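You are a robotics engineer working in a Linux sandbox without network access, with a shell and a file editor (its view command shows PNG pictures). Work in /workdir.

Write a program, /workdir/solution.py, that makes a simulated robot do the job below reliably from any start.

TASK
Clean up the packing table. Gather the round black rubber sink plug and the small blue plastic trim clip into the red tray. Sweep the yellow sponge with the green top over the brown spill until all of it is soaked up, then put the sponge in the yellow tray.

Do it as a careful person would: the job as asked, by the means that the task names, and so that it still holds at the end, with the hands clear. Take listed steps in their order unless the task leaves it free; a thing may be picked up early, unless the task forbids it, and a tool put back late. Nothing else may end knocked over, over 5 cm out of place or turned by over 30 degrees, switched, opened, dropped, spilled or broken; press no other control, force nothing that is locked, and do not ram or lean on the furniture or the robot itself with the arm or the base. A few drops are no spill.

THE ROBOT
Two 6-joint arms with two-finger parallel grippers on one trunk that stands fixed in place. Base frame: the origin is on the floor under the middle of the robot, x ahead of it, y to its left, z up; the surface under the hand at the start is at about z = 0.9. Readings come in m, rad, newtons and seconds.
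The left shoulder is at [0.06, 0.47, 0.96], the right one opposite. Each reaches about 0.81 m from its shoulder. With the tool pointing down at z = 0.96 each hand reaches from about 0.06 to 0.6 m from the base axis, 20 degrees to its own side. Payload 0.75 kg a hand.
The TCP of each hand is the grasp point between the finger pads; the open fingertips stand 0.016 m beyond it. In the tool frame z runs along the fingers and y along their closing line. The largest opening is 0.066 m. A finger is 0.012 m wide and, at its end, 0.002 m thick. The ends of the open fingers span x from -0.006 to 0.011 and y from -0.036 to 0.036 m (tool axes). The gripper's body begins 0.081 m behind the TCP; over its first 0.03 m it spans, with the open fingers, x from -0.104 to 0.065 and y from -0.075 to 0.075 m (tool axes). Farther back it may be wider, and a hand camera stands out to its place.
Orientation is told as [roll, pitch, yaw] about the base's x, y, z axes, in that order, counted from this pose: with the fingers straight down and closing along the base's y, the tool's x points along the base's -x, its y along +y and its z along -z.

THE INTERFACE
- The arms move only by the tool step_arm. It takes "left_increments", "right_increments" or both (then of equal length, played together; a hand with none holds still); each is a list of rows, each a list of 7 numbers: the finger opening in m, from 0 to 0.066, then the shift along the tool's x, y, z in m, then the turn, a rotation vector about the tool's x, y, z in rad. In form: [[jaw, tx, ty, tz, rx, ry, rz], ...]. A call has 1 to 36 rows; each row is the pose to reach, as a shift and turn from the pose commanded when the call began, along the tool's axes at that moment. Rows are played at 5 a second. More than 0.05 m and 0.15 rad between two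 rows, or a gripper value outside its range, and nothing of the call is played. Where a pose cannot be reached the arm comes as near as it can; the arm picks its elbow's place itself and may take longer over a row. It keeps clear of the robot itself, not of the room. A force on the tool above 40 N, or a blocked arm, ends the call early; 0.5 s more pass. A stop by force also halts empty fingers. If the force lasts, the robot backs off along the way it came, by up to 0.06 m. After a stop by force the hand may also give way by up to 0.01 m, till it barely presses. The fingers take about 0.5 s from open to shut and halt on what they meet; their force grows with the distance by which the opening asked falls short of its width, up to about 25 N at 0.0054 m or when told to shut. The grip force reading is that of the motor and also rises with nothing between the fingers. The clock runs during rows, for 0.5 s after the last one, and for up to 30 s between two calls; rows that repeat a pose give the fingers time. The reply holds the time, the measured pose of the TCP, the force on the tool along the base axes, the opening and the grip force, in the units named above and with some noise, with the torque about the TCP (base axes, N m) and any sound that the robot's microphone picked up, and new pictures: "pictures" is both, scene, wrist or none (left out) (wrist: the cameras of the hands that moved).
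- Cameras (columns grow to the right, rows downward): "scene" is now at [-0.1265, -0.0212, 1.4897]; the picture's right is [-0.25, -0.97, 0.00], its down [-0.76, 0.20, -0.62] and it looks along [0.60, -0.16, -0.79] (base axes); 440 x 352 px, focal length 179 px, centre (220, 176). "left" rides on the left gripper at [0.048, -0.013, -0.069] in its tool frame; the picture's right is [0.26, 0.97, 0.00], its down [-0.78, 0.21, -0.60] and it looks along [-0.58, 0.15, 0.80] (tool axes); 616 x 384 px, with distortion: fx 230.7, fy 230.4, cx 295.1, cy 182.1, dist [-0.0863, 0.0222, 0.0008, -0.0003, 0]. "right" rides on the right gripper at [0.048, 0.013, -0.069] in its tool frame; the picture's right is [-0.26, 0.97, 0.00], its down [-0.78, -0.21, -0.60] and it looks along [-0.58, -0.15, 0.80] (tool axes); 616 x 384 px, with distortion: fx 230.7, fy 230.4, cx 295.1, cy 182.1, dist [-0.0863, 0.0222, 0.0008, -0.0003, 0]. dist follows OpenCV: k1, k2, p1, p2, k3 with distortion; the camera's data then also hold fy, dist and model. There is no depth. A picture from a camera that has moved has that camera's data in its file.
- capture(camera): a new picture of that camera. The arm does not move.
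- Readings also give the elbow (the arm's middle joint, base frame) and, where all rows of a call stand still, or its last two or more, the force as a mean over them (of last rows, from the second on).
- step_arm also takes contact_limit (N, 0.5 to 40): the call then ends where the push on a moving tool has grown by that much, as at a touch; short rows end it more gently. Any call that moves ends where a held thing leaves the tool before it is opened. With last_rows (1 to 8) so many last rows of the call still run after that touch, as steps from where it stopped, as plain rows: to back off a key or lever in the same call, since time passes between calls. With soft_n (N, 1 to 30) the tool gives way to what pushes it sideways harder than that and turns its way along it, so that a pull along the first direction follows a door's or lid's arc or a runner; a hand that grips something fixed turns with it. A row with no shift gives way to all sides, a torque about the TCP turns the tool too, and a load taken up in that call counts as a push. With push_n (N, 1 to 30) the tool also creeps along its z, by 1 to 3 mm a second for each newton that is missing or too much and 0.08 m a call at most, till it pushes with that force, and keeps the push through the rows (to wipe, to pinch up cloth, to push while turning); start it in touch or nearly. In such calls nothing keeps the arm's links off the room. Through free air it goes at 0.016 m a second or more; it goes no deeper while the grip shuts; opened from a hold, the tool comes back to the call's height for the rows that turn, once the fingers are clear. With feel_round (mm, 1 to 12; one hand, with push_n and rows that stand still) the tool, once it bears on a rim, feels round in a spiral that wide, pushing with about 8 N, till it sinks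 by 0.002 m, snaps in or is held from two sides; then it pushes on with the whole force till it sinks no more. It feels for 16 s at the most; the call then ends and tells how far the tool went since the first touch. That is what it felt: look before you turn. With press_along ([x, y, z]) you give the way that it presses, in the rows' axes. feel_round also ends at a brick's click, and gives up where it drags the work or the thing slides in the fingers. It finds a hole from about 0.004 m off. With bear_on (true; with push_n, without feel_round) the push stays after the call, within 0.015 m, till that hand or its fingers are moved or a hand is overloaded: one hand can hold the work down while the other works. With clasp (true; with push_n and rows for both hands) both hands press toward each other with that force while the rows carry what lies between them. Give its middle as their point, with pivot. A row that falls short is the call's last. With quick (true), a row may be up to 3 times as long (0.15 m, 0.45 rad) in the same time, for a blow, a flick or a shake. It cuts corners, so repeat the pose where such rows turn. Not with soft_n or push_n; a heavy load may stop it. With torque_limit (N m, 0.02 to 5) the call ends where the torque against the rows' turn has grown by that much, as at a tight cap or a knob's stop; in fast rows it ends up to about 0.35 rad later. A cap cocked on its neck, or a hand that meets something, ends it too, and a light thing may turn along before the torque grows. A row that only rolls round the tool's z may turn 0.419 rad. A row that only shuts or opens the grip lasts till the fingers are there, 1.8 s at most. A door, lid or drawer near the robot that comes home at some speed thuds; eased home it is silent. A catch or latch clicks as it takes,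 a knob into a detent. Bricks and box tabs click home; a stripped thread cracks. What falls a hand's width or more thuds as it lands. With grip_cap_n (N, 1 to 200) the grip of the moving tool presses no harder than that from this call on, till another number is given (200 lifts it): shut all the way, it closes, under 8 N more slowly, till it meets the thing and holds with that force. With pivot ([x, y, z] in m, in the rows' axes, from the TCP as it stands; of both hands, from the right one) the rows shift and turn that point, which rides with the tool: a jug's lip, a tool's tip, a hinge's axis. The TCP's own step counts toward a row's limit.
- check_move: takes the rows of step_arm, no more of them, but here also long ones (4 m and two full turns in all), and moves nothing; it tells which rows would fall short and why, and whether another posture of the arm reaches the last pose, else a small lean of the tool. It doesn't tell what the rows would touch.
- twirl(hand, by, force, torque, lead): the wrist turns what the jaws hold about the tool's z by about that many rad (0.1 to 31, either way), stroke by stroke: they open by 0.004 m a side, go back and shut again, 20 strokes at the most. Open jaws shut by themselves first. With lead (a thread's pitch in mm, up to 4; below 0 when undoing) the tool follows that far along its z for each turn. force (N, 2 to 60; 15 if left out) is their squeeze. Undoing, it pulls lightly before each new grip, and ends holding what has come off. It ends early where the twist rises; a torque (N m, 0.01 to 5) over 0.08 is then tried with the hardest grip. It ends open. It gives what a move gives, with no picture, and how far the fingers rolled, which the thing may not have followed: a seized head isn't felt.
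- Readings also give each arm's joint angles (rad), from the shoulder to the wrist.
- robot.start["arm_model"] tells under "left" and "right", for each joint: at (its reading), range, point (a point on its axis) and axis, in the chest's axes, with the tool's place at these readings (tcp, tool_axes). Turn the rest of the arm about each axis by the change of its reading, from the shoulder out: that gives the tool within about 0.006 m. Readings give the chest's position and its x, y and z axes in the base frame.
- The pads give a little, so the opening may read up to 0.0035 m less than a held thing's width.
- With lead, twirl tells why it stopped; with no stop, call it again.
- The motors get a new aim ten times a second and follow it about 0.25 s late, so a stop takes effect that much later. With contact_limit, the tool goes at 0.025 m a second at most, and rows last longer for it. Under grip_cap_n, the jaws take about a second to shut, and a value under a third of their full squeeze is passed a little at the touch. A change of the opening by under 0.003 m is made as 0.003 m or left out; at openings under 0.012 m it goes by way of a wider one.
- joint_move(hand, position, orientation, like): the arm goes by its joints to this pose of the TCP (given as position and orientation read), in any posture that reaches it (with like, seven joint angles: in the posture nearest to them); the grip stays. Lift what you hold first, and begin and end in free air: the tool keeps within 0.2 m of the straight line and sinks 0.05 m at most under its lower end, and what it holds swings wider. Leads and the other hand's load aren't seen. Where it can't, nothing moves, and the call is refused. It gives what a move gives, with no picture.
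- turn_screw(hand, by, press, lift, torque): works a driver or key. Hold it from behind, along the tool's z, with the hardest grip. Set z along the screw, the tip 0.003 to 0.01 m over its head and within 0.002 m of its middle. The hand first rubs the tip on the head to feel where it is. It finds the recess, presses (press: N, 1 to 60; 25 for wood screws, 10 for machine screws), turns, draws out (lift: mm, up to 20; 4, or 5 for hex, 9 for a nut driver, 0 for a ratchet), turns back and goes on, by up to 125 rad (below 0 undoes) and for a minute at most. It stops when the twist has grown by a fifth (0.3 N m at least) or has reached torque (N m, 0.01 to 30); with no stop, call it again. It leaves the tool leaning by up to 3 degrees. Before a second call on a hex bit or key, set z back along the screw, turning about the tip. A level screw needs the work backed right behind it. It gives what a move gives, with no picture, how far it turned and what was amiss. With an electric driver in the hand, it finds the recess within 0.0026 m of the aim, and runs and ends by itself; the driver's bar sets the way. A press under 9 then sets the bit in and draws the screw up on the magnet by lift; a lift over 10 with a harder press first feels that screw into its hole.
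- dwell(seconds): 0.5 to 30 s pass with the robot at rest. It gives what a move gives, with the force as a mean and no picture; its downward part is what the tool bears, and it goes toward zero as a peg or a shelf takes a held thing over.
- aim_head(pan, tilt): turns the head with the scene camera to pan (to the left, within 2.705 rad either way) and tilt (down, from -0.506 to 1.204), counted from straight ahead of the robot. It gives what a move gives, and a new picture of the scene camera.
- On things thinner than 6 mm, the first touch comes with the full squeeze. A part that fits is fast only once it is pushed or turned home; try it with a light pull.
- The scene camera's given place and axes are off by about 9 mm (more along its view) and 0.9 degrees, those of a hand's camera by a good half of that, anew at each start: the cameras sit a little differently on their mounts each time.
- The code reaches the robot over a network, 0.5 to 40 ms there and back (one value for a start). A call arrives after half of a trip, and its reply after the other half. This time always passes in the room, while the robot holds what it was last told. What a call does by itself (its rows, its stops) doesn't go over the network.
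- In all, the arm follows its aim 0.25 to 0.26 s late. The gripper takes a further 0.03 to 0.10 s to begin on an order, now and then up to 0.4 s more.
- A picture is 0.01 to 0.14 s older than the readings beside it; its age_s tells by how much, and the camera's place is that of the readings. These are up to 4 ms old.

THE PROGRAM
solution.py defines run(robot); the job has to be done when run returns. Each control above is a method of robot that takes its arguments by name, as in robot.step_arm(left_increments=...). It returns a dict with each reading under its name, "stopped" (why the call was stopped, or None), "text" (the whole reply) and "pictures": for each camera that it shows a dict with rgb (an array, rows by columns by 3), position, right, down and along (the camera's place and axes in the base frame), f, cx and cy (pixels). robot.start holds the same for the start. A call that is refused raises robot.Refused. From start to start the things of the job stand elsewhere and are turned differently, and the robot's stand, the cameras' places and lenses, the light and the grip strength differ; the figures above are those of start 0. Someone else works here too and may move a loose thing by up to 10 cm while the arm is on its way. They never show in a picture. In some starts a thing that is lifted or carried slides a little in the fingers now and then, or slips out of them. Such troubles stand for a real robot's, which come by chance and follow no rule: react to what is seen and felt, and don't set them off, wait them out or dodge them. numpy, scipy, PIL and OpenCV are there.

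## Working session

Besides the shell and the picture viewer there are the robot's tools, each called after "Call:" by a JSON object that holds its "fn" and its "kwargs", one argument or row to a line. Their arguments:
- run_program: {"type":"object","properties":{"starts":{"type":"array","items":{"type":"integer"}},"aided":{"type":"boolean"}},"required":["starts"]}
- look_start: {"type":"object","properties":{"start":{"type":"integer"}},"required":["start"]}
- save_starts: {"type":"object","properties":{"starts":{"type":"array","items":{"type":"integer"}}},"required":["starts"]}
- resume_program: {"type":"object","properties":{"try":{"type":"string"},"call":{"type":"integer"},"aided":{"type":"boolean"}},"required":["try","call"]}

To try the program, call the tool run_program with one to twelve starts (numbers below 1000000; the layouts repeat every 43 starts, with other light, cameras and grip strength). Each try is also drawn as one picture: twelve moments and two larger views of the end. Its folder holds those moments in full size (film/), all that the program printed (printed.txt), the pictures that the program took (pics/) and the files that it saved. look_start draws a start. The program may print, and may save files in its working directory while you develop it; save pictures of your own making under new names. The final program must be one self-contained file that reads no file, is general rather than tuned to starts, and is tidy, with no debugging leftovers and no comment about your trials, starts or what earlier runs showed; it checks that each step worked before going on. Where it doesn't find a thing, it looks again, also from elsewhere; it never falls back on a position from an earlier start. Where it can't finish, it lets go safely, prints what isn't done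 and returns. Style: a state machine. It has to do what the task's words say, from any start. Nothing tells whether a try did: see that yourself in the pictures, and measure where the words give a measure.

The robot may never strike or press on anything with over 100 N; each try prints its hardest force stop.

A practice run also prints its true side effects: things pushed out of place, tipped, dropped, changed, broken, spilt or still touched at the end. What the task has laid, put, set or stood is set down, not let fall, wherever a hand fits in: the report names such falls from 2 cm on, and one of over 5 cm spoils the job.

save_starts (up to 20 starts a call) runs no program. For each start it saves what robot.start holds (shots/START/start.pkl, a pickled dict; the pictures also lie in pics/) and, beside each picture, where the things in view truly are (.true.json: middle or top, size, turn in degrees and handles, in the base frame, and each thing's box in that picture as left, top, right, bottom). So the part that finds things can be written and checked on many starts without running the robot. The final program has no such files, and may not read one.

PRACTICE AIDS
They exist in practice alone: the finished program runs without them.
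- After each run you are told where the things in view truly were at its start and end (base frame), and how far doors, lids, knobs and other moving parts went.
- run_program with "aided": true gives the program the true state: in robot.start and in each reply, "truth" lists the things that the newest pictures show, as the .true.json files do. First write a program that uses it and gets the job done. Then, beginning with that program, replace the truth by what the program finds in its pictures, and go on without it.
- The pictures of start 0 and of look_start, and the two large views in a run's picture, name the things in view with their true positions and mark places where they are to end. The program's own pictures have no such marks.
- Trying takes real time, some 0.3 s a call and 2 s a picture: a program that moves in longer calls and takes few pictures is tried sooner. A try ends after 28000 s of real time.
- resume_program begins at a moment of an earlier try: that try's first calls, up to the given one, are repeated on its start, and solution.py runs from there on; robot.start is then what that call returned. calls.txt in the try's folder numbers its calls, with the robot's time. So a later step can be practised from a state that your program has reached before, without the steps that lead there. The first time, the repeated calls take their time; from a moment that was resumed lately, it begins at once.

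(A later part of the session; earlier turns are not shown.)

```bash
cd /workdir && cat src/c_arm.py src/d_planning.py
```

```text
# ---------------------------------------------------------------- one arm

class Setback(Exception):
    """A step did not work out."""


class Hand:
    """One arm with its camera. Poses are corrected by what the pictures tell of the readings' errors."""

    def __init__(self, robot, side):
        self.robot, self.side, self.jaw = robot, side, OPEN
        model = robot.start["arm_model"][side]
        joints = np.array(model["point"]) + robot.start["chest position"]
        self.shoulder = joints[1]
        self.upper_arm = np.linalg.norm(joints[3] - joints[1])
        self.forearm = np.linalg.norm(joints[5] - joints[3])
        self.length = np.linalg.norm(np.array(model["tcp"]) - model["point"][5])
        self.twist, self.rise = np.eye(3), 0.0
        self.mount, self.calibrations, self.backdrop = np.zeros(3), 0, 0.0
        self.load, self.places = None, {}
        self.read(robot.start)
        self.sent = self.reading

    def read(self, reply):
        axes = Rotation.from_euler("xyz", reply[self.side + "_orientation"]).as_matrix() @ DOWN
        self.reading = (np.array(reply[self.side + "_position"], float), axes)
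        self.force = np.array(reply.get(self.side + "_mean force", reply[self.side + "_force"]))
        self.width = reply[self.side + "_grip_width"]
        self.squeeze = reply[self.side + "_finger_force"]
        self.picture = (reply.get("pictures") or {}).get(self.side)

    def bearing(self, xy):
        return math.atan2(xy[Y] - self.shoulder[Y], xy[X] - self.shoulder[X])

    def to_pose(self, position, axes):
        roll, pitch, yaw = Rotation.from_matrix(self.twist @ axes @ DOWN).as_euler("xyz")
        bearing = self.bearing(position)
        return np.r_[position + UP * self.rise, bearing + wrap(yaw - bearing), -pitch, roll]

    def from_pose(self, pose):
        return pose[..., :3] - UP * self.rise, self.twist.T @ tool_axes(pose)

    @property
    def pose(self):
        return self.to_pose(*self.reading)

    @property
    def aim(self):
        return self.to_pose(*self.sent)

    def slack(self, poses):
        """For each pose, the arm's length to spare, up to what is ample; negative where the wrist can't bend so."""
        position, axes = self.from_pose(poses)
        wrist = position - self.length * axes[..., Z] - self.shoulder
        span = np.linalg.norm(wrist, axis=1)
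        bearing = np.arctan2(wrist[:, Y], wrist[:, X])
        elbow = (span ** 2 + self.forearm ** 2 - self.upper_arm ** 2) / (2 * span * self.forearm)
        slope = np.arcsin(wrist[:, Z] / span) - np.arccos(np.clip(elbow, -1, 1))
        forearm = np.c_[np.cos(bearing) * np.cos(slope), np.sin(bearing) * np.cos(slope), np.sin(slope)]
        bends = (span > 0.2) & ((forearm * axes[..., Z]).sum(1) > math.cos(2.15)) & (np.abs(poses[:, YAW] - bearing) < 2.7)
        return np.where(bends, np.minimum(self.upper_arm + self.forearm - span, AMPLE_SLACK), -1.0)

    def within_reach(self, pose):
        """The pose with the fingers tilted away from the shoulder by as little as makes it easy to reach."""
        aside = self.bearing(pose) - pose[YAW]
        tilts = np.arange(0, max(0.9 - pose[LEAN], 0.05), 0.01)
        poses = pose + np.outer(tilts, [0, 0, 0, 0, math.cos(aside), math.sin(aside)])
        return poses[np.argmax(self.slack(poses))]

    def above(self, xy, back):
        """A pose from which the camera has xy in full view, with the fingertips so far from it."""
        poses = np.array([pointing(xy, 0, self.bearing(xy), lean, back) for lean in np.arange(0, 1.0, 0.02)])
        slack = self.slack(poses)
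        if slack.max() < LEAST_SLACK:
            raise Setback("it lies out of reach")
        return poses[np.argmax(slack)]

    def holding(self):
        if self.load is SPONGE:
            return self.squeeze > 1.5
        return self.load is not None and self.width > 0.003

    def move(self, *waypoints, jaw=None, stride=0.03, rest=1, look=False):
        """Goes straight from waypoint to waypoint. Raises a Setback when blocked or when the load is lost."""
        self.jaw = self.jaw if jaw is None else float(np.clip(jaw, 0, OPEN))
        path = [self.aim]
        for goal in waypoints:
            change = goal - path[-1]
            count = math.ceil(max(np.linalg.norm(change[:3]) / stride, np.abs(change[3:]).sum() / 0.13, 1))
            path += list(np.linspace(path[-1], goal, count + 1)[1:])
        path = path[1:] + [path[-1]] * rest
        for first in range(0, len(path), 36):
            origin, axes = self.sent
            part = [self.from_pose(pose) for pose in path[first:first + 36]]
            rows = [[self.jaw, *(axes.T @ (p - origin)), *Rotation.from_matrix(axes.T @ a).as_rotvec()] for p, a in part]
            pictures = "wrist" if look and first + 36 >= len(path) else "none"
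            reply = self.robot.step_arm(**{self.side + "_increments": np.array(rows).tolist()}, pictures=pictures)
            self.read(reply)
            stopped = reply["stopped"] or ("out of reach" if "out of reach" in reply["text"] else "")
            self.sent = self.reading if stopped else part[-1]
            if self.load and not self.holding():
                raise Setback(f"the {self.load.name} slipped out of the fingers")
            false_alarm = re.search(r"row (\d+).*held thing", stopped)
            if false_alarm and waypoints:
                return self.move(*path[first + int(false_alarm[1]):], stride=stride, look=look)
            if stopped and waypoints:
                raise Setback(f"the {self.side} arm was stopped on its way")

    def nudge(self, goal, **options):
        """Moves by what the readings lack of the goal, which makes up for the soft joints."""
        self.move(self.aim + goal - self.pose, **options)

    def settle(self, goal):
        for _ in range(4):
            self.nudge(goal)
            if np.abs(goal - self.pose)[:3].max() < 0.002:
                return

    def travel(self, goal, height=0.12, **options):
        """Goes to a pose with the TCP at least so high over the table on the way."""
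        start, end = (shifted(pose, up=max(0.0, TABLE + height - pose[Z])) for pose in (self.aim, goal))
        count = 2 + int(distance(start, end) / 0.06 + abs(end[YAW] - start[YAW]) / 0.5)
        route = [self.within_reach(pose) for pose in np.linspace(start, end, count)]
        self.move(*route, self.within_reach(goal), **options)

    def rise_by(self, height, **options):
        pressing = max(0.0, self.pose[Z] - self.aim[Z])
        self.move(self.within_reach(shifted(self.aim, up=height + pressing)), **options)

    def lower(self, goal, beyond=0.008):
        """Comes down to a pose, or a little beyond, till the hand meets something. Gives the height left over."""
        for _ in range(20):
            before = self.pose[Z]
            left = before - goal[Z]
            if left < 0.001 - beyond:
                break
            step = float(np.clip(left - 0.004, 0.004, 0.01))
            if left > 0.008:
                self.nudge(shifted(goal, up=left - step), rest=2)
            else:
                self.move(shifted(self.aim, up=-step), rest=2)
            if before - self.pose[Z] < 0.6 * step and self.force[Z] > 9:
                self.move(shifted(self.aim, up=min((self.force[Z] - 7) / 2300, 0.008)))
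                break
        dbg('    lowered, off', self.pose - goal)
        return self.pose[Z] - goal[Z]

    def release(self, opening=OPEN):
        self.load = None
        self.move(jaw=opening, rest=3)

    def look(self):
        if self.picture is None:
            self.move(look=True)
        view = View(self.picture)
        position, axes = self.reading
        if self.width > OPEN - 0.001:
            if self.calibrations < 4:
                self.backdrop = np.maximum(self.backdrop, view.image.min(2))
                self.calibrate(view)
            view.fingers = cv2.dilate((self.backdrop < 0.55).astype(np.uint8), np.ones((3, 3))) > 0
        view.pivot = position + UP * self.rise
        view.position = view.pivot + self.twist @ (view.position - position + axes @ self.mount)
        view.axes = self.twist @ view.axes
        return view

    def calibrate(self, view):
        """Finds where the camera sits on the hand from the corners of the two open fingertips."""
        position, axes = self.reading
        dark = cv2.resize(self.backdrop, None, fx=4, fy=4) < 0.55
        corners = []
        for inward, left in ((1, 95), (-1, 295)):
            window = dark[4 * 60:4 * 220, 4 * left:4 * (left + 200)].astype(np.uint8)
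            count, labels, stats, _ = cv2.connectedComponentsWithStats(window)
            if count < 2:
                return
            v, u = np.nonzero(labels == 1 + np.argmax(stats[1:, cv2.CC_STAT_AREA]))
            sideways = 1.0 if (inward == 1) == (self.side == "left") else 0.2
            k = np.argmax(inward * sideways * u - v)
            corners.append([(u[k] - 1.5) / 4 + left, (v[k] - 1.5) / 4 + 60])
        rays = view.rays(corners) @ axes
        pair = np.column_stack([-rays[0], rays[1]])
        depths = np.linalg.lstsq(pair, [0, OPEN, 0], rcond=None)[0]
        mount = np.array([0.006, 0.0, TIP]) - depths @ rays / 2 - axes.T @ (view.position - position)
        if np.linalg.norm(pair @ depths - [0, OPEN, 0]) < 0.0015 and np.linalg.norm(mount) < 0.028:
            self.mount = mount
            self.calibrations += 1
        dbg('    calibrate', self.side, self.calibrations, mount, np.linalg.norm(pair @ depths - [0, OPEN, 0]).round(4))

    def see(self, thing, near, doubt=FINE):
        """The thing's place in the hand's picture, or None. What the fit tells of the hand's errors is kept."""
        fit = measure(self.look(), thing, doubt, near)
        if fit is None:
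            return None
        self.twist = rot([fit.error[X], fit.error[Y], 0]) @ self.twist
        self.rise += fit.error[Z]
        self.places[thing] = fit.place
        dbg('    see', thing.name, fit.place, 'twist', np.degrees(cv2.Rodrigues(self.twist)[0].ravel()).round(1), 'rise %.4f' % self.rise)
        return fit.place

    def confirm(self, thing, within=0.012):
        """Measures a thing anew. Raises a Setback unless it is still where it was."""
        before = self.places[thing]
        place = self.see(thing, before)
        if place is None or distance(place, before) > within:
            raise Setback(f"the {thing.name} is not where it was")
        return place

    def sponge_ahead(self, level):
        """How far ahead of the fingertips the sponge's middle is. `level` is a pose in which it lay on the table."""
        view, pose = self.look(), self.pose
        turn = tool_axes(level) @ tool_axes(pose).T
        view.position, view.axes = level[:3] + turn @ (view.position - pose[:3]), turn @ view.axes
        rows, columns = np.nonzero(view.mask("green"))
        top = view.on_table(np.c_[columns, rows], GREEN_FROM) if len(rows) else np.empty((0, 2))
        points = in_frame(top, drawn_back(level, -TIP)[[X, Y, YAW]])
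        along = points[(np.abs(points[:, Y]) < 0.015) & (np.abs(points[:, X]) < 0.1), X]
        if len(along) < 200:
            raise Setback("the sponge is not between the fingers")
        dbg('    ahead', np.percentile(along, 0.5) + SPONGE.size[X], np.percentile(along, 99.5) - SPONGE.size[X])
        return float(np.percentile(along, 0.5) + SPONGE.size[X])

    @property
    def obstacles(self):
        return {thing: self.places[thing] for thing in (RED_TRAY, YELLOW_TRAY, CARTON) if thing in self.places}


# ---------------------------------------------------------------- choosing poses

def hand_outline(opening):
    """Points on the fingers and on the gripper's body, in the tool's axes."""
    fingers = [[x, side * (opening / 2 + thick), TIP - s] for s in np.arange(0, 0.085, 0.005) for side in (1, -1)
               for x in (-0.006 - 0.28 * s, 0, 0.006 + 0.3 * s) for thick in (0, min(0.002 + 0.55 * s, 0.04))]
    body = itertools.product(np.linspace(-0.104, 0.065, 7), np.linspace(-0.075, 0.075, 7), [-0.081])
    camera = itertools.product((0.047, 0.073), (-0.028, 0, 0.028), [-0.065])
    return np.array(fingers), np.array([*body, *camera])


def carried(poses, points):
    return poses[:, None, :3] + np.einsum("nij,pj->npi", tool_axes(poses), points)


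def clearance(poses, opening, obstacles, tray=None):
    """For each pose, the room round the hand. The fingers are to go inside `tray`, one of the obstacles."""
    fingers, body = (carried(poses, points) for points in hand_outline(opening))
    gaps = [body[..., Z].min(1) - TABLE]
    for thing, place in obstacles.items():
        gaps += [thing.gap(fingers, place, thing is tray).min(1), thing.gap(body, place).min(1)]
    return np.min(gaps, 0)


def choose(slack, room, cost, ample=0.012):
    """The index of the option that is easiest to reach and has the most room, up to what is ample, for its cost."""
    if slack.max() < LEAST_SLACK:
        raise Setback("it lies out of reach")
    best = int(np.argmax(np.where(slack >= LEAST_SLACK, 0.5 * slack + np.minimum(room, ample) - cost, -np.inf)))
    dbg('    choose: slack %.4f room %.4f cost %.4f' % (slack[best], room[best], cost[best]))
    return best


def plan_pick(hand, part, place, opening, obstacles):
    """The pose for pinching a small part, with the fingertips on the table."""
    bearing = hand.bearing(place)
    if part is PLUG:
        yaws = [(bearing + turn, 0.002 * abs(turn)) for turn in np.linspace(-1.75, 1.75, 15)]
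    else:
        yaws = [(bearing + wrap(place[2] + quarter * math.pi / 2 + skew - bearing), 0.012 * abs(skew) + 0.01 * (quarter % 2))
                for quarter in range(4) for skew in (-0.4, -0.2, 0, 0.2, 0.4)]
        yaws = [(yaw, cost + 0.001 * abs(yaw - bearing)) for yaw, cost in yaws]
    poses, costs = [], []
    for (yaw, cost), lean, short in itertools.product(yaws, np.arange(-0.2, 0.9, 0.025), (0, 0.006)):
        ahead = 0.008 * math.tan(lean) - 0.006 * math.sin(lean) * abs(math.tan(lean)) - short
        poses.append(pointing(place[:2] + ahead * heading(yaw), 0.006 * abs(math.sin(lean)), yaw, lean))
        costs.append(cost + 0.01 * abs(lean) + short)
    poses = np.array(poses)
    return poses[choose(hand.slack(poses), clearance(poses, opening, obstacles), np.array(costs))]


def plan_set_down(hand, part, grip, opening, tray, obstacles, neighbour):
    """The pose for setting a part on the red tray's floor, to one side, clear of the part that is there."""
    bearing = hand.bearing(tray)
    steps = np.linspace(-0.032, 0.032, 9)
    spots = tray[:2] + np.array(list(itertools.product(steps, steps))) @ rot(UP * tray[2])[:2, :2].T
    yaws = bearing + wrap(tray[2] - bearing, math.pi / 8) + np.arange(-4, 5) * math.pi / 8
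    leans = np.arange(0, 0.9, 0.08)
    options = np.array([[*spot, yaw, lean] for spot, yaw, lean in itertools.product(spots, yaws, leans)])
    xy, yaw, lean = options[:, :2], options[:, 2], options[:, 3]
    radius = part.size[:2].max()
    height = WALL + np.maximum(0.006 * np.sin(lean), radius * np.abs(np.sin(lean - grip[LEAN])))
    poses = np.array([pointing(*option) for option in zip(xy, height, yaw, lean)])
    slack = hand.slack(poses + [0, 0, 0.03, 0, 0, 0])
    room = np.full(len(poses), -1.0)
    room[slack > 0] = clearance(poses[slack > 0], opening, obstacles, RED_TRAY)
    room = np.minimum(room, RED_TRAY.size[X] - WALL - radius - np.abs(in_frame(xy, tray)).max(1))
    cost = 0.004 * np.abs(lean - grip[LEAN]) + 0.0005 * np.abs(yaw - bearing)
    if neighbour is None:
        cost -= 0.35 * np.linalg.norm(xy - tray[:2], axis=1)
    else:
        cost -= 0.35 * np.minimum(np.linalg.norm(xy - neighbour[:2], axis=1), 0.045)
    return poses[choose(slack, room, cost, ample=0.005)]


def beside_sponge(hand, place, yaw, lean, along, height=GRIP_HEIGHT, left=0.0):
    """The pose with the fingers on either side of the sponge, so far along it from its middle."""
    yaw += wrap(place[2] - yaw, math.pi)
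    return shifted(pointing(place, height + 0.006 * math.sin(lean), yaw, lean), ahead=along, left=left)


def plan_slide(hand, place, wanted_lean, obstacles):
    """The yaw and lean for sliding the open fingers over an end of the sponge, the lean to grip it, and the room."""
    bearing = hand.bearing(place)
    options = [(bearing + wrap(place[2] + turn - bearing), min(lean, most), lean)
               for turn in (0, math.pi) for lean in np.arange(0, 0.66, 0.05) for most in (0.0, 0.1, 0.2, 0.4, 0.6)]
    poses = np.array([beside_sponge(hand, place, yaw, lean, along) for yaw, first, last in options
                      for along, lean in ((-0.078, first), (-0.05, first), (-0.025, first), (-0.005, last))])
    slack = hand.slack(poses).reshape(len(options), -1).min(1)
    room = clearance(poses, OPEN, obstacles).reshape(len(options), -1).min(1)
    cost = [0.02 * abs(last - wanted_lean) + 0.01 * abs(first - 0.2) + 0.002 * abs(yaw - bearing)
            for yaw, first, last in options]
    best = choose(slack, room, np.array(cost))
    return *options[best], room[best]


def plan_wipe(hand, spill, grip, ahead, obstacles, nearness):
    """Strokes side by side that take the sponge over every point of the spill, each as its two end poses."""
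    centre, plans, covers = spill.mean(0), [], []
    half = np.array([SPONGE.size[X] - 0.004, SPONGE_SQUEEZE / 2 + 0.002])
    rim = slab(2 * half[X], 2 * half[Y], 0.008, [0.0])[:, :2]
    rim = np.vstack([rim, (rim * [1, 0]), (rim * [0, 1])])
    for yaw in hand.bearing(centre) + np.linspace(-1.6, 1.6, 17):
        points = in_frame(spill, np.r_[centre, yaw])
        low, high = points.min(0), points.max(0)
        reach = max((high[Y] - low[Y]) / 2 - 0.005, 0.015)
        alongs = np.arange(min(low[X], high[X] - 0.06), high[X] - 0.005, 0.003)
        strokes, cover = [], np.full(len(points), -1.0)
        for left in (low[Y] + high[Y]) / 2 + np.linspace(-reach, reach, 5):
            poses = np.array([shifted(np.r_[centre, grip[Z], yaw, grip[LEAN], grip[ROLL]], ahead=along - ahead, left=left)
                              for along in alongs])
            free = (hand.slack(poses) > LEAST_SLACK) & (clearance(poses, SPONGE_SQUEEZE, obstacles) > 0.004 - nearness)
            turn = rot(UP * yaw)[:2, :2]
            edges = poses[:, None, :2] + (rim + [ahead, 0]) @ turn.T
            edges = np.concatenate([edges, np.full((*edges.shape[:2], 1), TABLE)], -1)
            for thing, place in obstacles.items():
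                free &= thing.gap(edges, place).min(1) > 0.008 - nearness
            if free.any():
                first = int(np.argmax(free))
                last = first + int(np.argmin(np.r_[free[first:], False])) - 1
                strokes.append((poses[first], poses[last]))
                inside = np.c_[points[:, X] - alongs[first] + half[X], alongs[last] + half[X] - points[:, X],
                               half[Y] - np.abs(points[:, Y] - left)]
                cover = np.maximum(cover, inside.min(1))
        plans.append(strokes)
        covers.append(min(cover.min(), 0.015) + 0.001 * len(strokes))
    best = choose(np.array([AMPLE_SLACK * bool(strokes) for strokes in plans]), np.zeros(len(plans)),
                  0.001 * np.abs(np.linspace(-1.6, 1.6, 17)) - covers)
    return plans[best]


def plan_stow(hand, grip, ahead, tray):
    """The pose that lays the held sponge as flat and as far from the yellow tray's walls as the arm allows."""
    bearing = hand.bearing(tray)
    rim = slab(2 * SPONGE.size[X], 2 * SPONGE.size[Y], 0.008, [0.0])[:, :2]
    below = drawn_back(grip, -TIP)[Z] - TABLE
    poses, rooms, costs = [], [], []
    for yaw in bearing + wrap(tray[2] - bearing, math.pi / 24) + np.arange(-10, 11) * math.pi / 24:
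        edge = in_frame(tray[:2] + rim @ rot(UP * yaw)[:2, :2].T, tray)
        for tilt in np.arange(-0.3, 0.7, 0.025):
            end = -math.copysign(SPONGE.size[X], tilt)
            low_edge = rot(UP * tilt)[:2, :2] @ [ahead + end, -below]
            poses.append(pointing(tray[:2] + (end - low_edge[0]) * heading(yaw), WALL - low_edge[1], yaw, grip[LEAN] + tilt))
            rooms.append(YELLOW_TRAY.size[X] - WALL - np.abs(edge).max())
            costs.append(0.015 * abs(tilt) + 0.0005 * abs(yaw - bearing))
    poses = np.array(poses)
    room = np.minimum(rooms, clearance(poses, OPEN, {YELLOW_TRAY: tray}, YELLOW_TRAY))
    return poses[choose(hand.slack(poses + [0, 0, 0.01, 0, 0, 0]), room, np.array(costs))]


def plan_push(hand, place, obstacles):
    """The pose beside the sponge, and the step from it, that push the sponge to where the open fingers have room."""
    bearing = hand.bearing(place)
    poses, steps, costs = [], [], []
    for quarter, length in itertools.product(range(4), (0.045, 0.09)):
        side = place[2] + quarter * math.pi / 2
        goal = place - [*(length * heading(side)), 0]
        gap = min(thing.gap(np.vstack(SPONGE.placed(goal)), at).min() for thing, at in obstacles.items())
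        if gap < 0.005 or goal[X] < min(place[X] - 0.01, 0.36) or distance(goal, hand.shoulder) > 0.6:
            continue
        gain = min(plan_slide(hand, goal, 0.2, obstacles)[-1], 0.012)
        for turn, lean in itertools.product((0, math.pi), np.arange(-0.3, 0.51, 0.1)):
            overhang = max(0.0, 0.02 * lean * math.cos(turn))
            spot = place[:2] + (SPONGE.size[quarter % 2] + 0.014 + overhang) * heading(side)
            poses.append(pointing(spot, 0.014, bearing + wrap(side + turn - bearing), lean))
            steps.append(np.r_[-(length + 0.006) * heading(side), 0, 0, 0, 0])
            costs.append(0.002 * abs(lean) + 0.001 * abs(poses[-1][YAW] - bearing) + 0.05 * length - 0.5 * gain)
    if not poses:
        raise Setback("the sponge is hemmed in")
    poses = np.array(poses)
    best = choose(hand.slack(poses), clearance(poses, PUSHING, obstacles), np.array(costs), ample=0.005)
    return poses[best], steps[best]
```

```bash
cd /workdir && cat src/e_job.py; cat build.py tr.sh; cat dev/lib.py dev/sum.py dev/truth.py dev/pics.py; ls dev runs
```

```text
# ---------------------------------------------------------------- the job

class State(Enum):
    SURVEY = auto()
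    FIND_PART = auto()
    PICK_PART = auto()
    SET_DOWN_PART = auto()
    MAP_SPILL = auto()
    FIND_SPONGE = auto()
    FREE_SPONGE = auto()
    PICK_SPONGE = auto()
    WIPE = auto()
    CHECK_SPILL = auto()
    STOW_SPONGE = auto()
    CHECK_SPONGE = auto()
    TUCK_SPONGE = auto()
    WITHDRAW = auto()
    DONE = auto()


PARKED = {"left": (0.22, 0.47, 1.12, -0.5, 0, 0), "right": (0.22, -0.47, 1.14, 0.5, 0, 0)}
LOOKOUTS = {"left": ((0.30, 0.12), (0.27, 0.29), (0.44, 0.30), (0.43, 0.10), (0.22, 0.10), (0.32, -0.03)),
            "right": ((0.30, -0.25), (0.43, -0.22), (0.30, -0.08), (0.22, -0.22), (0.42, -0.06))}
WATCH = np.array([0.33, 0.27, 1.10, -1.0, 0, 0])
SPONGE_CARRY = 0.075
ATTEMPTS = 8


class Job:
    """The state machine. Each state is a method that checks its own outcome and gives the next state."""

    def __init__(self, robot):
        self.robot = robot
        self.left, self.right = Hand(robot, "left"), Hand(robot, "right")
        self.goals = [PLUG, CLIP, "spill", SPONGE]
        self.visits, self.undone = Counter(), []
        self.grip = self.spill = self.spill_outline = self.slide = self.lie = None
        self.spill_offset = self.tray_offset = None
        self.ahead = 0.0

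    def run(self):
        state = State.SURVEY
        while state is not State.DONE:
            dbg('STATE', state.name)
            self.visits[state] += 1
            try:
                state = getattr(self, state.name.lower())() if self.visits[state] <= ATTEMPTS else self.give_up()
            except (Setback, self.robot.Refused) as setback:
                print(f"{state.name}: {setback}")
                dbg('SETBACK', setback)
                self.make_safe(let_go=False)
                state = self.resume()
        print("Not done: " + ", ".join(self.undone) if self.undone else "The job is done.")

    def resume(self):
        """The state from which the present goal is pursued, by what the hands hold."""
        if not self.goals:
            return State.WITHDRAW
        if self.goals[0] in (PLUG, CLIP):
            return State.SET_DOWN_PART if self.left.load else State.FIND_PART
        if self.goals[0] == "spill" and self.spill is None:
            return State.MAP_SPILL
        if not self.right.load:
            return State.FIND_SPONGE
        return State.WIPE if self.goals[0] == "spill" else State.STOW_SPONGE

    def next_goal(self):
        self.goals.pop(0)
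        self.visits.clear()
        return self.resume()

    def give_up(self):
        if not self.goals:
            self.undone.append("withdrawing the hands")
            return State.DONE
        goal = self.goals[0]
        self.undone.append("wiping up the spill" if goal == "spill" else f"putting away the {goal.name}")
        self.make_safe(let_go=goal != "spill")
        return self.next_goal()

    def make_safe(self, let_go):
        """Lifts the hands off the table. What they hold is kept, or set down where they are."""
        for hand in (self.left, self.right):
            try:
                if hand.holding() and let_go:
                    hand.lower(np.r_[hand.pose[:Z], self.grip[Z], hand.pose[YAW:]])
                if hand.load and (let_go or not hand.holding()):
                    hand.release(hand.width + 0.007)
                height = self.grip[Z] + 0.03 if hand.load else TABLE + 0.1
                if hand.pose[Z] < height:
                    hand.rise_by(height - hand.pose[Z])
                if not hand.load and hand.jaw < OPEN:
                    hand.move(jaw=OPEN, rest=2)
            except (Setback, self.robot.Refused) as setback:
                print(f"While making the {hand.side} hand safe: {setback}")

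    # ---- finding things

    def park(self, hand):
        goal = hand.within_reach(np.array(PARKED[hand.side]))
        if distance(hand.aim, goal) > 0.01 and not hand.load:
            hand.travel(goal, height=0.18, look=hand.calibrations < 4)
            if hand.calibrations < 4:
                hand.look()

    def head_view(self):
        self.park(self.left)
        self.park(self.right)
        return View(self.robot.aim_head(pan=0.0, tilt=0.8)["pictures"]["scene"])

    def hints(self, hand, thing):
        """Where a thing may be: where it was last seen, and what the head and the lookouts show."""
        def likely(view):
            return [blob.place for blob in candidates(view, thing)[:2] if blob.match > 0.4]

        if thing in hand.places:
            yield hand.places[thing]
        if thing is not CLIP:
            yield from likely(self.head_view())
        for spot in LOOKOUTS[hand.side]:
            hand.travel(np.r_[spot, TABLE + 0.2, 0, 0, 0], look=True)
            yield from likely(hand.look())

    def locate(self, hand, thing):
        """Brings the hand's camera over a thing and measures its place."""
        small = thing in (PLUG, CLIP)
        for hint in self.hints(hand, thing):
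            for _ in range(2):
                try:
                    hand.travel(hand.above(hint, 0.13 if small else 0.17), look=True)
                except Setback:
                    break
                place = hand.see(thing, hint, FINE if small else COARSE)
                if place is None:
                    break
                if distance(place, hint) < 0.04:
                    return place
                hint = place
        raise Setback(f"the {thing.name} is nowhere to be seen")

    def survey(self):
        view = self.head_view()
        places = {}
        for thing in (RED_TRAY, YELLOW_TRAY, SPONGE, PLUG, CARTON_END):
            blobs = [b for b in candidates(view, thing) if b.match > 0.4
                     and all(distance(b.place, place) > 0.04 for place in places.values())]
            if blobs:
                places[thing] = blobs[0].place
        if CARTON_END in places:
            end = places.pop(CARTON_END)
            away = heading(end[2]) * np.sign(heading(end[2]) @ (end[:2] - view.position[:2]))
            places[CARTON] = end + [*(CARTON.size[X] * away), 0]
        dbg('    head', {thing.name: place for thing, place in places.items()})
        self.left.places.update(places)
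        self.right.places.update(places)
        return self.resume()

    # ---- gathering the plug and the clip

    def in_red_tray(self, part):
        tray = self.locate(self.left, RED_TRAY)
        blobs = [b for b in candidates(self.left.look(), part) if b.match > 0.3 and RED_TRAY.holds(tray, b.place)]
        dbg('    in tray', part.name, [(b.place, round(b.match, 2)) for b in blobs])
        if blobs:
            self.left.places[part] = blobs[0].place
        return bool(blobs)

    def find_part(self):
        if self.in_red_tray(self.goals[0]):
            return self.next_goal()
        self.locate(self.left, self.goals[0])
        return State.PICK_PART

    def pick_part(self):
        hand, part = self.left, self.goals[0]
        opening, least, most = (OPEN, 0.036, 0.054) if part is PLUG else (0.042, 0.004, 0.027)
        place = hand.places[part]
        goal = plan_pick(hand, part, place, opening, hand.obstacles)
        hand.travel(drawn_back(goal, 0.08), look=True)
        place = hand.confirm(part, within=0.025)
        goal = plan_pick(hand, part, place, opening, hand.obstacles)
        hand.move(drawn_back(goal, 0.08), drawn_back(goal, 0.04), look=True)
        goal[:2] += hand.confirm(part)[:2] - place[:2]
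        hand.move(jaw=opening)
        if hand.lower(goal) > 0.012:
            raise Setback(f"the fingers met something above the {part.name}")
        hand.move(jaw=0.0, rest=3)
        if not least < hand.width < most:
            raise Setback(f"the fingers missed the {part.name}")
        hand.load, self.grip = part, hand.pose
        return State.SET_DOWN_PART

    def set_down_part(self):
        hand, part = self.left, self.goals[0]
        height = self.grip[Z] - TABLE + 0.065
        tray, opening = hand.places[RED_TRAY], min(hand.width + 0.007, OPEN)
        lookout = shifted(hand.above(tray, 0.065), ahead=-0.035)
        hand.travel(np.r_[lookout[:Z], TABLE + height, lookout[YAW:]], height=height, look=True)
        tray = hand.confirm(RED_TRAY, within=0.03)
        neighbour = hand.places.get(PLUG) if part is CLIP else None
        goal = plan_set_down(hand, part, self.grip, opening, tray, hand.obstacles, neighbour)
        hand.travel(shifted(goal, up=0.055), height=height)
        hand.nudge(shifted(goal, up=0.045))
        if hand.lower(goal) > 0.018:
            raise Setback(f"the {part.name} met something above the tray's floor")
        hand.release(opening)
        hand.rise_by(0.07)
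        hand.move(jaw=OPEN)
        hand.places.pop(part)
        if not self.in_red_tray(part):
            raise Setback(f"the {part.name} is not in the red tray")
        return self.next_goal()

    # ---- wiping up the spill

    def spill_from(self, hand, centre):
        hand.travel(hand.above(centre, 0.15), look=True)
        spill = find_spill(hand.look(), centre, 0.12)
        if spill is None:
            raise Setback("the spill is nowhere to be seen")
        dbg('    spill', hand.side, spill.mean(0), np.ptp(spill, axis=0), len(spill))
        return spill

    def map_spill(self):
        """Both hands measure the spill and the yellow tray, so that the left can later look for the right."""
        left, right = self.left, self.right
        rough = find_spill(self.head_view(), np.array([0.45, -0.03]), 0.25)
        if rough is None:
            raise Setback("the spill is nowhere to be seen")
        self.spill_outline = self.spill_from(left, rough.mean(0))
        left.travel(WATCH, look=True)
        watched = left.see(YELLOW_TRAY, left.places.get(YELLOW_TRAY), COARSE)
        tray = self.locate(right, YELLOW_TRAY)
        right.travel(shifted(right.above(tray, 0.08), ahead=-0.02), height=0.06, look=True)
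        tray = right.confirm(YELLOW_TRAY, within=0.03)
        self.tray_offset = None if watched is None else tray - watched
        spill = self.spill_from(right, rough.mean(0))
        right.see(RED_TRAY, right.places.get(RED_TRAY))
        self.spill, self.spill_offset = spill, spill.mean(0) - self.spill_outline.mean(0)
        return State.FIND_SPONGE

    def find_sponge(self):
        hand = self.right
        place = self.locate(hand, SPONGE)
        if self.goals[0] is SPONGE and YELLOW_TRAY.holds(hand.places[YELLOW_TRAY], place):
            return State.CHECK_SPONGE
        if CARTON in hand.places:
            hand.places[CARTON] = refine_carton(hand.look(), hand.places[CARTON])
        wanted_lean = np.clip(hand.above(hand.places[YELLOW_TRAY], 0.01)[LEAN], 0.2, 0.45)
        *self.slide, room = plan_slide(hand, place, wanted_lean, hand.obstacles)
        return State.PICK_SPONGE if room > 0.004 else State.FREE_SPONGE

    def free_sponge(self):
        """Pushes the sponge away from what stands too near it for the open fingers."""
        hand = self.right
        place = hand.places[SPONGE]
        start, step = plan_push(hand, place, hand.obstacles)
        hand.travel(drawn_back(shifted(start, up=0.02), 0.07), look=True)
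        start[:2] += hand.confirm(SPONGE, within=0.02)[:2] - place[:2]
        hand.travel(shifted(start, up=0.075), height=0.1, jaw=PUSHING)
        if hand.lower(start, beyond=0.0) > 0.012:
            raise Setback("the fingers met something beside the sponge")
        hand.move(shifted(hand.pose, up=0.002) + step, stride=0.01)
        hand.move(hand.aim - 0.012 * step / np.linalg.norm(step))
        hand.rise_by(0.08)
        hand.move(jaw=OPEN)
        hand.places[SPONGE] = hand.places[SPONGE] + [*step[:2], 0]
        return State.FIND_SPONGE

    def pick_sponge(self):
        """The sponge is as wide as the fingers open, so they slide on over its rounded end."""
        hand, (yaw, first_lean, last_lean) = self.right, self.slide
        bias = (0.001, -0.001, 0.003)[(self.visits[State.PICK_SPONGE] - 1) % 3]

        def beside(along, height=GRIP_HEIGHT, lean=first_lean):
            return beside_sponge(hand, hand.places[SPONGE], yaw, lean, along, height, bias)

        hand.travel(beside(-0.05, 0.07), look=True)
        hand.confirm(SPONGE, within=0.02)
        hand.move(beside(-0.078, 0.05), beside(-0.078, 0.02))
        hand.nudge(beside(-0.073))
        for along in (-0.067, -0.06):
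            hand.nudge(beside(along), look=True)
            place = hand.confirm(SPONGE)
        for along in (-0.054, -0.048, -0.041, -0.033):
            hand.nudge(beside(along))
        pushed = hand.sponge_ahead(hand.pose) - in_frame(place, drawn_back(hand.pose, -TIP)[[X, Y, YAW]])[X]
        dbg('    pushed', pushed)
        if pushed > 0.008:
            hand.move(beside(-0.075))
            raise Setback("the fingers pushed the sponge away")
        hand.nudge(beside(pushed - 0.02))
        hand.nudge(beside(pushed - 0.008, GRIP_HEIGHT + 0.002, last_lean))
        hand.settle(beside(pushed - 0.005, lean=last_lean))
        hand.move(jaw=SPONGE_SQUEEZE, rest=3)
        hand.move(rest=2, look=True)
        self.ahead = hand.sponge_ahead(hand.pose)
        if hand.squeeze < 2.0 or abs(self.ahead) > 0.025:
            raise Setback("the fingers have no good hold of the sponge")
        hand.load, self.grip = SPONGE, hand.pose
        hand.rise_by(0.03)
        return self.resume()

    def wipe(self):
        hand = self.right
        strokes = plan_wipe(hand, self.spill, self.grip, self.ahead, hand.obstacles, 0.004 * self.visits[State.CHECK_SPILL])
        hand.travel(shifted(strokes[0][0], up=0.025), height=SPONGE_CARRY)
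        hand.nudge(shifted(strokes[0][0], up=0.008))
        press = 0.005
        for start, end in strokes:
            hand.move(shifted(start, up=-press))
            for goal in (end, start):
                hand.move(shifted(goal, up=-press), stride=0.008)
                press = float(np.clip(press + 0.5 * (hand.pose[Z] - self.grip[Z] + 0.004), -0.003, 0.011))
        hand.rise_by(0.04)
        return State.CHECK_SPILL

    def check_spill(self):
        left, right = self.left, self.right
        centre = self.spill_outline.mean(0)
        right.travel(np.r_[centre + [0.0, -0.18], self.grip[Z] + 0.03, 0.6, self.grip[LEAN:]], height=SPONGE_CARRY, look=True)
        self.ahead = right.sponge_ahead(self.grip)
        left.travel(left.above(centre, 0.15), look=True)
        remains = remains_of(left.look(), self.spill_outline)
        dbg('    remains', len(remains), remains.mean(0) if len(remains) else '')
        left.travel(WATCH, look=not len(remains))
        if not len(remains):
            return self.next_goal()
        self.spill = remains + self.spill_offset
        return State.WIPE

    # ---- putting the sponge away

    def stow_sponge(self):
        left, hand = self.left, self.right
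        watched = left.see(YELLOW_TRAY, None, FINE)
        tray = hand.places[YELLOW_TRAY]
        if watched is not None and self.tray_offset is not None and distance(watched + self.tray_offset, tray) > 0.012:
            tray = hand.places[YELLOW_TRAY] = watched + self.tray_offset
        goal = plan_stow(hand, self.grip, self.ahead, tray)
        hand.travel(shifted(goal, up=0.05), height=SPONGE_CARRY + 0.01, look=True)
        self.ahead = hand.sponge_ahead(self.grip)
        goal = plan_stow(hand, self.grip, self.ahead, tray)
        hand.nudge(shifted(goal, up=0.04))
        hand.lower(goal, beyond=0.0)
        hand.release()
        hand.move(shifted(hand.aim, up=0.026, ahead=-0.03), stride=0.006)
        hand.rise_by(0.04)
        hand.places[SPONGE] = np.r_[tray[:2], goal[YAW]]
        return State.CHECK_SPONGE

    def check_sponge(self):
        """The sponge has to lie flat between the walls."""
        hand, tray = self.right, self.right.places[YELLOW_TRAY]
        hand.travel(shifted(hand.above(tray, 0.12), ahead=-0.01), height=0.1, look=True)
        self.lie = sponge_lie(hand.look(), tray)
        if self.lie is None or not YELLOW_TRAY.holds(tray, self.lie[0]):
            raise Setback("the sponge is not in the yellow tray")
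        top, normal = self.lie
        dbg('    sponge top', top, 'in tray', in_frame(top, tray), 'normal', normal)
        flat = normal[Z] > math.cos(0.13) and top[Z] < TABLE + SPONGE.size[Z] + 0.015
        return self.next_goal() if flat else State.TUCK_SPONGE

    def tuck_sponge(self):
        """Presses in a sponge that rests on the rim, and draws it towards the tray's middle."""
        hand, tray, (top, _) = self.right, self.right.places[YELLOW_TRAY], self.lie
        off = top[:2] - tray[:2]
        spot = tray[:2] + off * min(1.0, 0.025 / np.linalg.norm(off))
        goal = pointing(spot, 0.012, hand.bearing(spot), hand.above(spot, 0.03)[LEAN])
        hand.travel(shifted(goal, up=0.06), height=0.08, jaw=0.02)
        hand.nudge(shifted(goal, up=0.045))
        hand.move(shifted(hand.aim, up=-0.045), stride=0.006)
        hand.move(hand.aim - [*off, 0, 0, 0, 0], stride=0.005)
        hand.rise_by(0.06)
        hand.move(jaw=OPEN)
        return State.CHECK_SPONGE

    def withdraw(self):
        self.park(self.right)
        self.park(self.left)
        return State.DONE


def run(robot):
    Job(robot).run()
import sys,glob,re
src=''.join(open(f).read() for f in sorted(glob.glob('/workdir/src/[a-z]_*.py')))
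if 'final' in sys.argv:
    src=''.join(l for l in src.splitlines(True) if not l.strip().startswith('dbg('))
else:
    for f in sys.argv[1:]: src+=open(f).read()
    src+=open('/workdir/dev/proxy.py').read()
compile(src,'solution.py','exec')
open('/workdir/solution.py','w').write(src); print(len(src.splitlines()),'lines')
#!/bin/bash
# usage: tr.sh run from to   (brief trace without moves when 4th arg given)
f=/workdir/runs/$1/trace.txt
if [ -n "$4" ]; then awk -v a="$2" -v b="$3" '$0~a{f=1} f&&$0~b{exit} f{print}' $f | grep -v '^  #' | cut -c1-170
else awk -v a="$2" -v b="$3" '$0~a{f=1} f&&$0~b{exit} f{print}' $f | sed 's/ pic *//' | cut -c1-170; fi
import sys,pickle,glob; sys.path.insert(0,'/workdir')
for f in sorted(glob.glob('/workdir/src/[a-z]_*.py')): exec(compile(open(f).read(),f,'exec'))
from mont import montage
np.set_printoptions(precision=4,suppress=True,linewidth=200)
def dbg(*a): pass
class Fake:
    def __init__(s,log): s.start=log[0][2]
def load(run): return pickle.load(open(f'/workdir/runs/{run}/log.pkl','rb'))
def true(r,thing):
    for t in r.get('truth',[]):
        if t['name']==thing.name or (t['name']=='parts tray' and 'tray' in thing.name and abs(t['size'][0]-2*thing.size[0])<0.003):
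            return np.r_[t['centre'][:2],np.radians(t.get('yaw',0))]
S=(0,1,2,4,5,6,7,8,9,10,11,12)
def overlay(pic,v,th,f,half=110,z=2):
    b=min(candidates(v,th)[:3],key=lambda b:distance(b.place,f.place)); u,w=b.contour.mean(0).astype(int)
    im=np.ascontiguousarray(np.pad(pic['rgb'],((half,half),(half,half),(0,0)))[w:w+2*half,u:u+2*half,::-1]); im=cv2.resize(im,None,fx=z,fy=z,interpolation=cv2.INTER_CUBIC)
    for part in th.placed(f.place):
        sil=v.silhouette(part,f.error); px=cv2.projectPoints(np.c_[sil,np.ones(len(sil))],np.zeros(3),np.zeros(3),v.lens,v.dist)[0][:,0]
        cv2.polylines(im,[np.round(((px-[u-half,w-half])+0.5)*z-0.5).astype(np.int32)],True,(0,0,255),1)
    for e in v.edge(b.contour,len(th.parts)==1): cv2.circle(im,tuple(np.round((e-[u-half,w-half]+0.5)*z-0.5).astype(int)),0,(255,0,0))
    return im
import sys,pickle,glob,numpy as np,re
for d in sorted(glob.glob(f'/workdir/runs/{sys.argv[1]}_start*'),key=lambda d:int(d.split('start')[-1])):
    t=open(d+'/trace.txt').read().splitlines()
    st=[l.split()[1] for l in t if l.startswith('STATE')]
    ab={'SURVEY':'','FIND_PART':'f','PICK_PART':'p','SET_DOWN_PART':'d','MAP_SPILL':'M','FIND_SPONGE':'F','FREE_SPONGE':'U','PICK_SPONGE':'P','WIPE':'W','CHECK_SPILL':'C','STOW_SPONGE':'S','CHECK_SPONGE':'K','TUCK_SPONGE':'T','WITHDRAW':'.'}
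    F=max([np.linalg.norm(eval(m[1])) for l in t for m in [re.search(r'F=(\[.*?\])',l)] if m])
    g=lambda key,k=None:[l.split(key)[1].split()[0] for l in t if l.strip().startswith(key)]
    low=[re.findall(r'-?\d*\.\d*',l)[2] for l in t if 'lowered' in l]
    print(d.split('/')[-1],''.join(ab.get(s,s) for s in st),'Fmax %.0f'%F,'low',[round(float(x)*1000) for x in low],'pushed',[round(float(x)*1000) for x in g('pushed')],'ahead',[round(float(x)*1000) for x in g('ahead')],'rem',g('remains'),'intray',[re.search(r'in tray (\[.*?\])',l)[1] for l in t if 'sponge top' in l])
import pickle,sys
log=pickle.load(open(f'/workdir/runs/{sys.argv[1]}/log.pkl','rb')); lo,hi=int(sys.argv[2]),int(sys.argv[3]); name=sys.argv[4]; last=None
for i,(n,k,r) in list(enumerate(log))[lo:hi+1]:
    t=[(t['centre'],t.get('yaw'),t.get('tilt'),t.get('top_z')) for t in r.get('truth',[]) if name in t['name']]
    if t!=last: print(i,t)
    last=t
import sys,pickle,cv2,numpy as np; sys.path.insert(0,'/workdir')
from mont import montage
run=sys.argv[1]; cols=int(sys.argv[2]); sc=float(sys.argv[3]); log=pickle.load(open(f'/workdir/runs/{run}/log.pkl','rb'))
idx=[]
for a in sys.argv[4:]:
    if '-' in a: lo,hi=a.split('-'); idx+=range(int(lo),min(int(hi)+1,len(log)))
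    else: idx.append(int(a))
ims=[];lab=[]
for i in idx:
    for c,p in (log[i][2].get('pictures') or {}).items(): ims.append(np.ascontiguousarray(p['rgb'][...,::-1])); lab.append(f'{i} {c}')
montage(ims,cols,'/workdir/tmp/a.png',sc,lab); print(lab)
dev:
base0.py
base1.py
core.py
d1.py
d10.py
d11.py
d2.py
d3.py
d4.py
d5.py
d6.py
d7.py
d8.py
d9.py
exp3.py
exp4.py
exp5.py
exp6.py
exp7.py
explib.py
kin.py
lib.py
pics.py
proxy.py
sp1.py
sp2.py
sum.py
t1.py
t2.py
tips.py
truth.py
vis1.py

runs:
002_start1
003_start1
004_start1
005_start3
006_start3
007_start3
008_start3
009_start3
010_start0
010_start1
010_start10
010_start11
010_start12
010_start2
010_start4
010_start5
010_start6
010_start7
010_start8
010_start9
011_start3
012_start0
012_start3
013_start3
014_start0
014_start1
014_start2
014_start4
015_start1
015_start5
015_start6
015_start7
015_start8
015_start9
```

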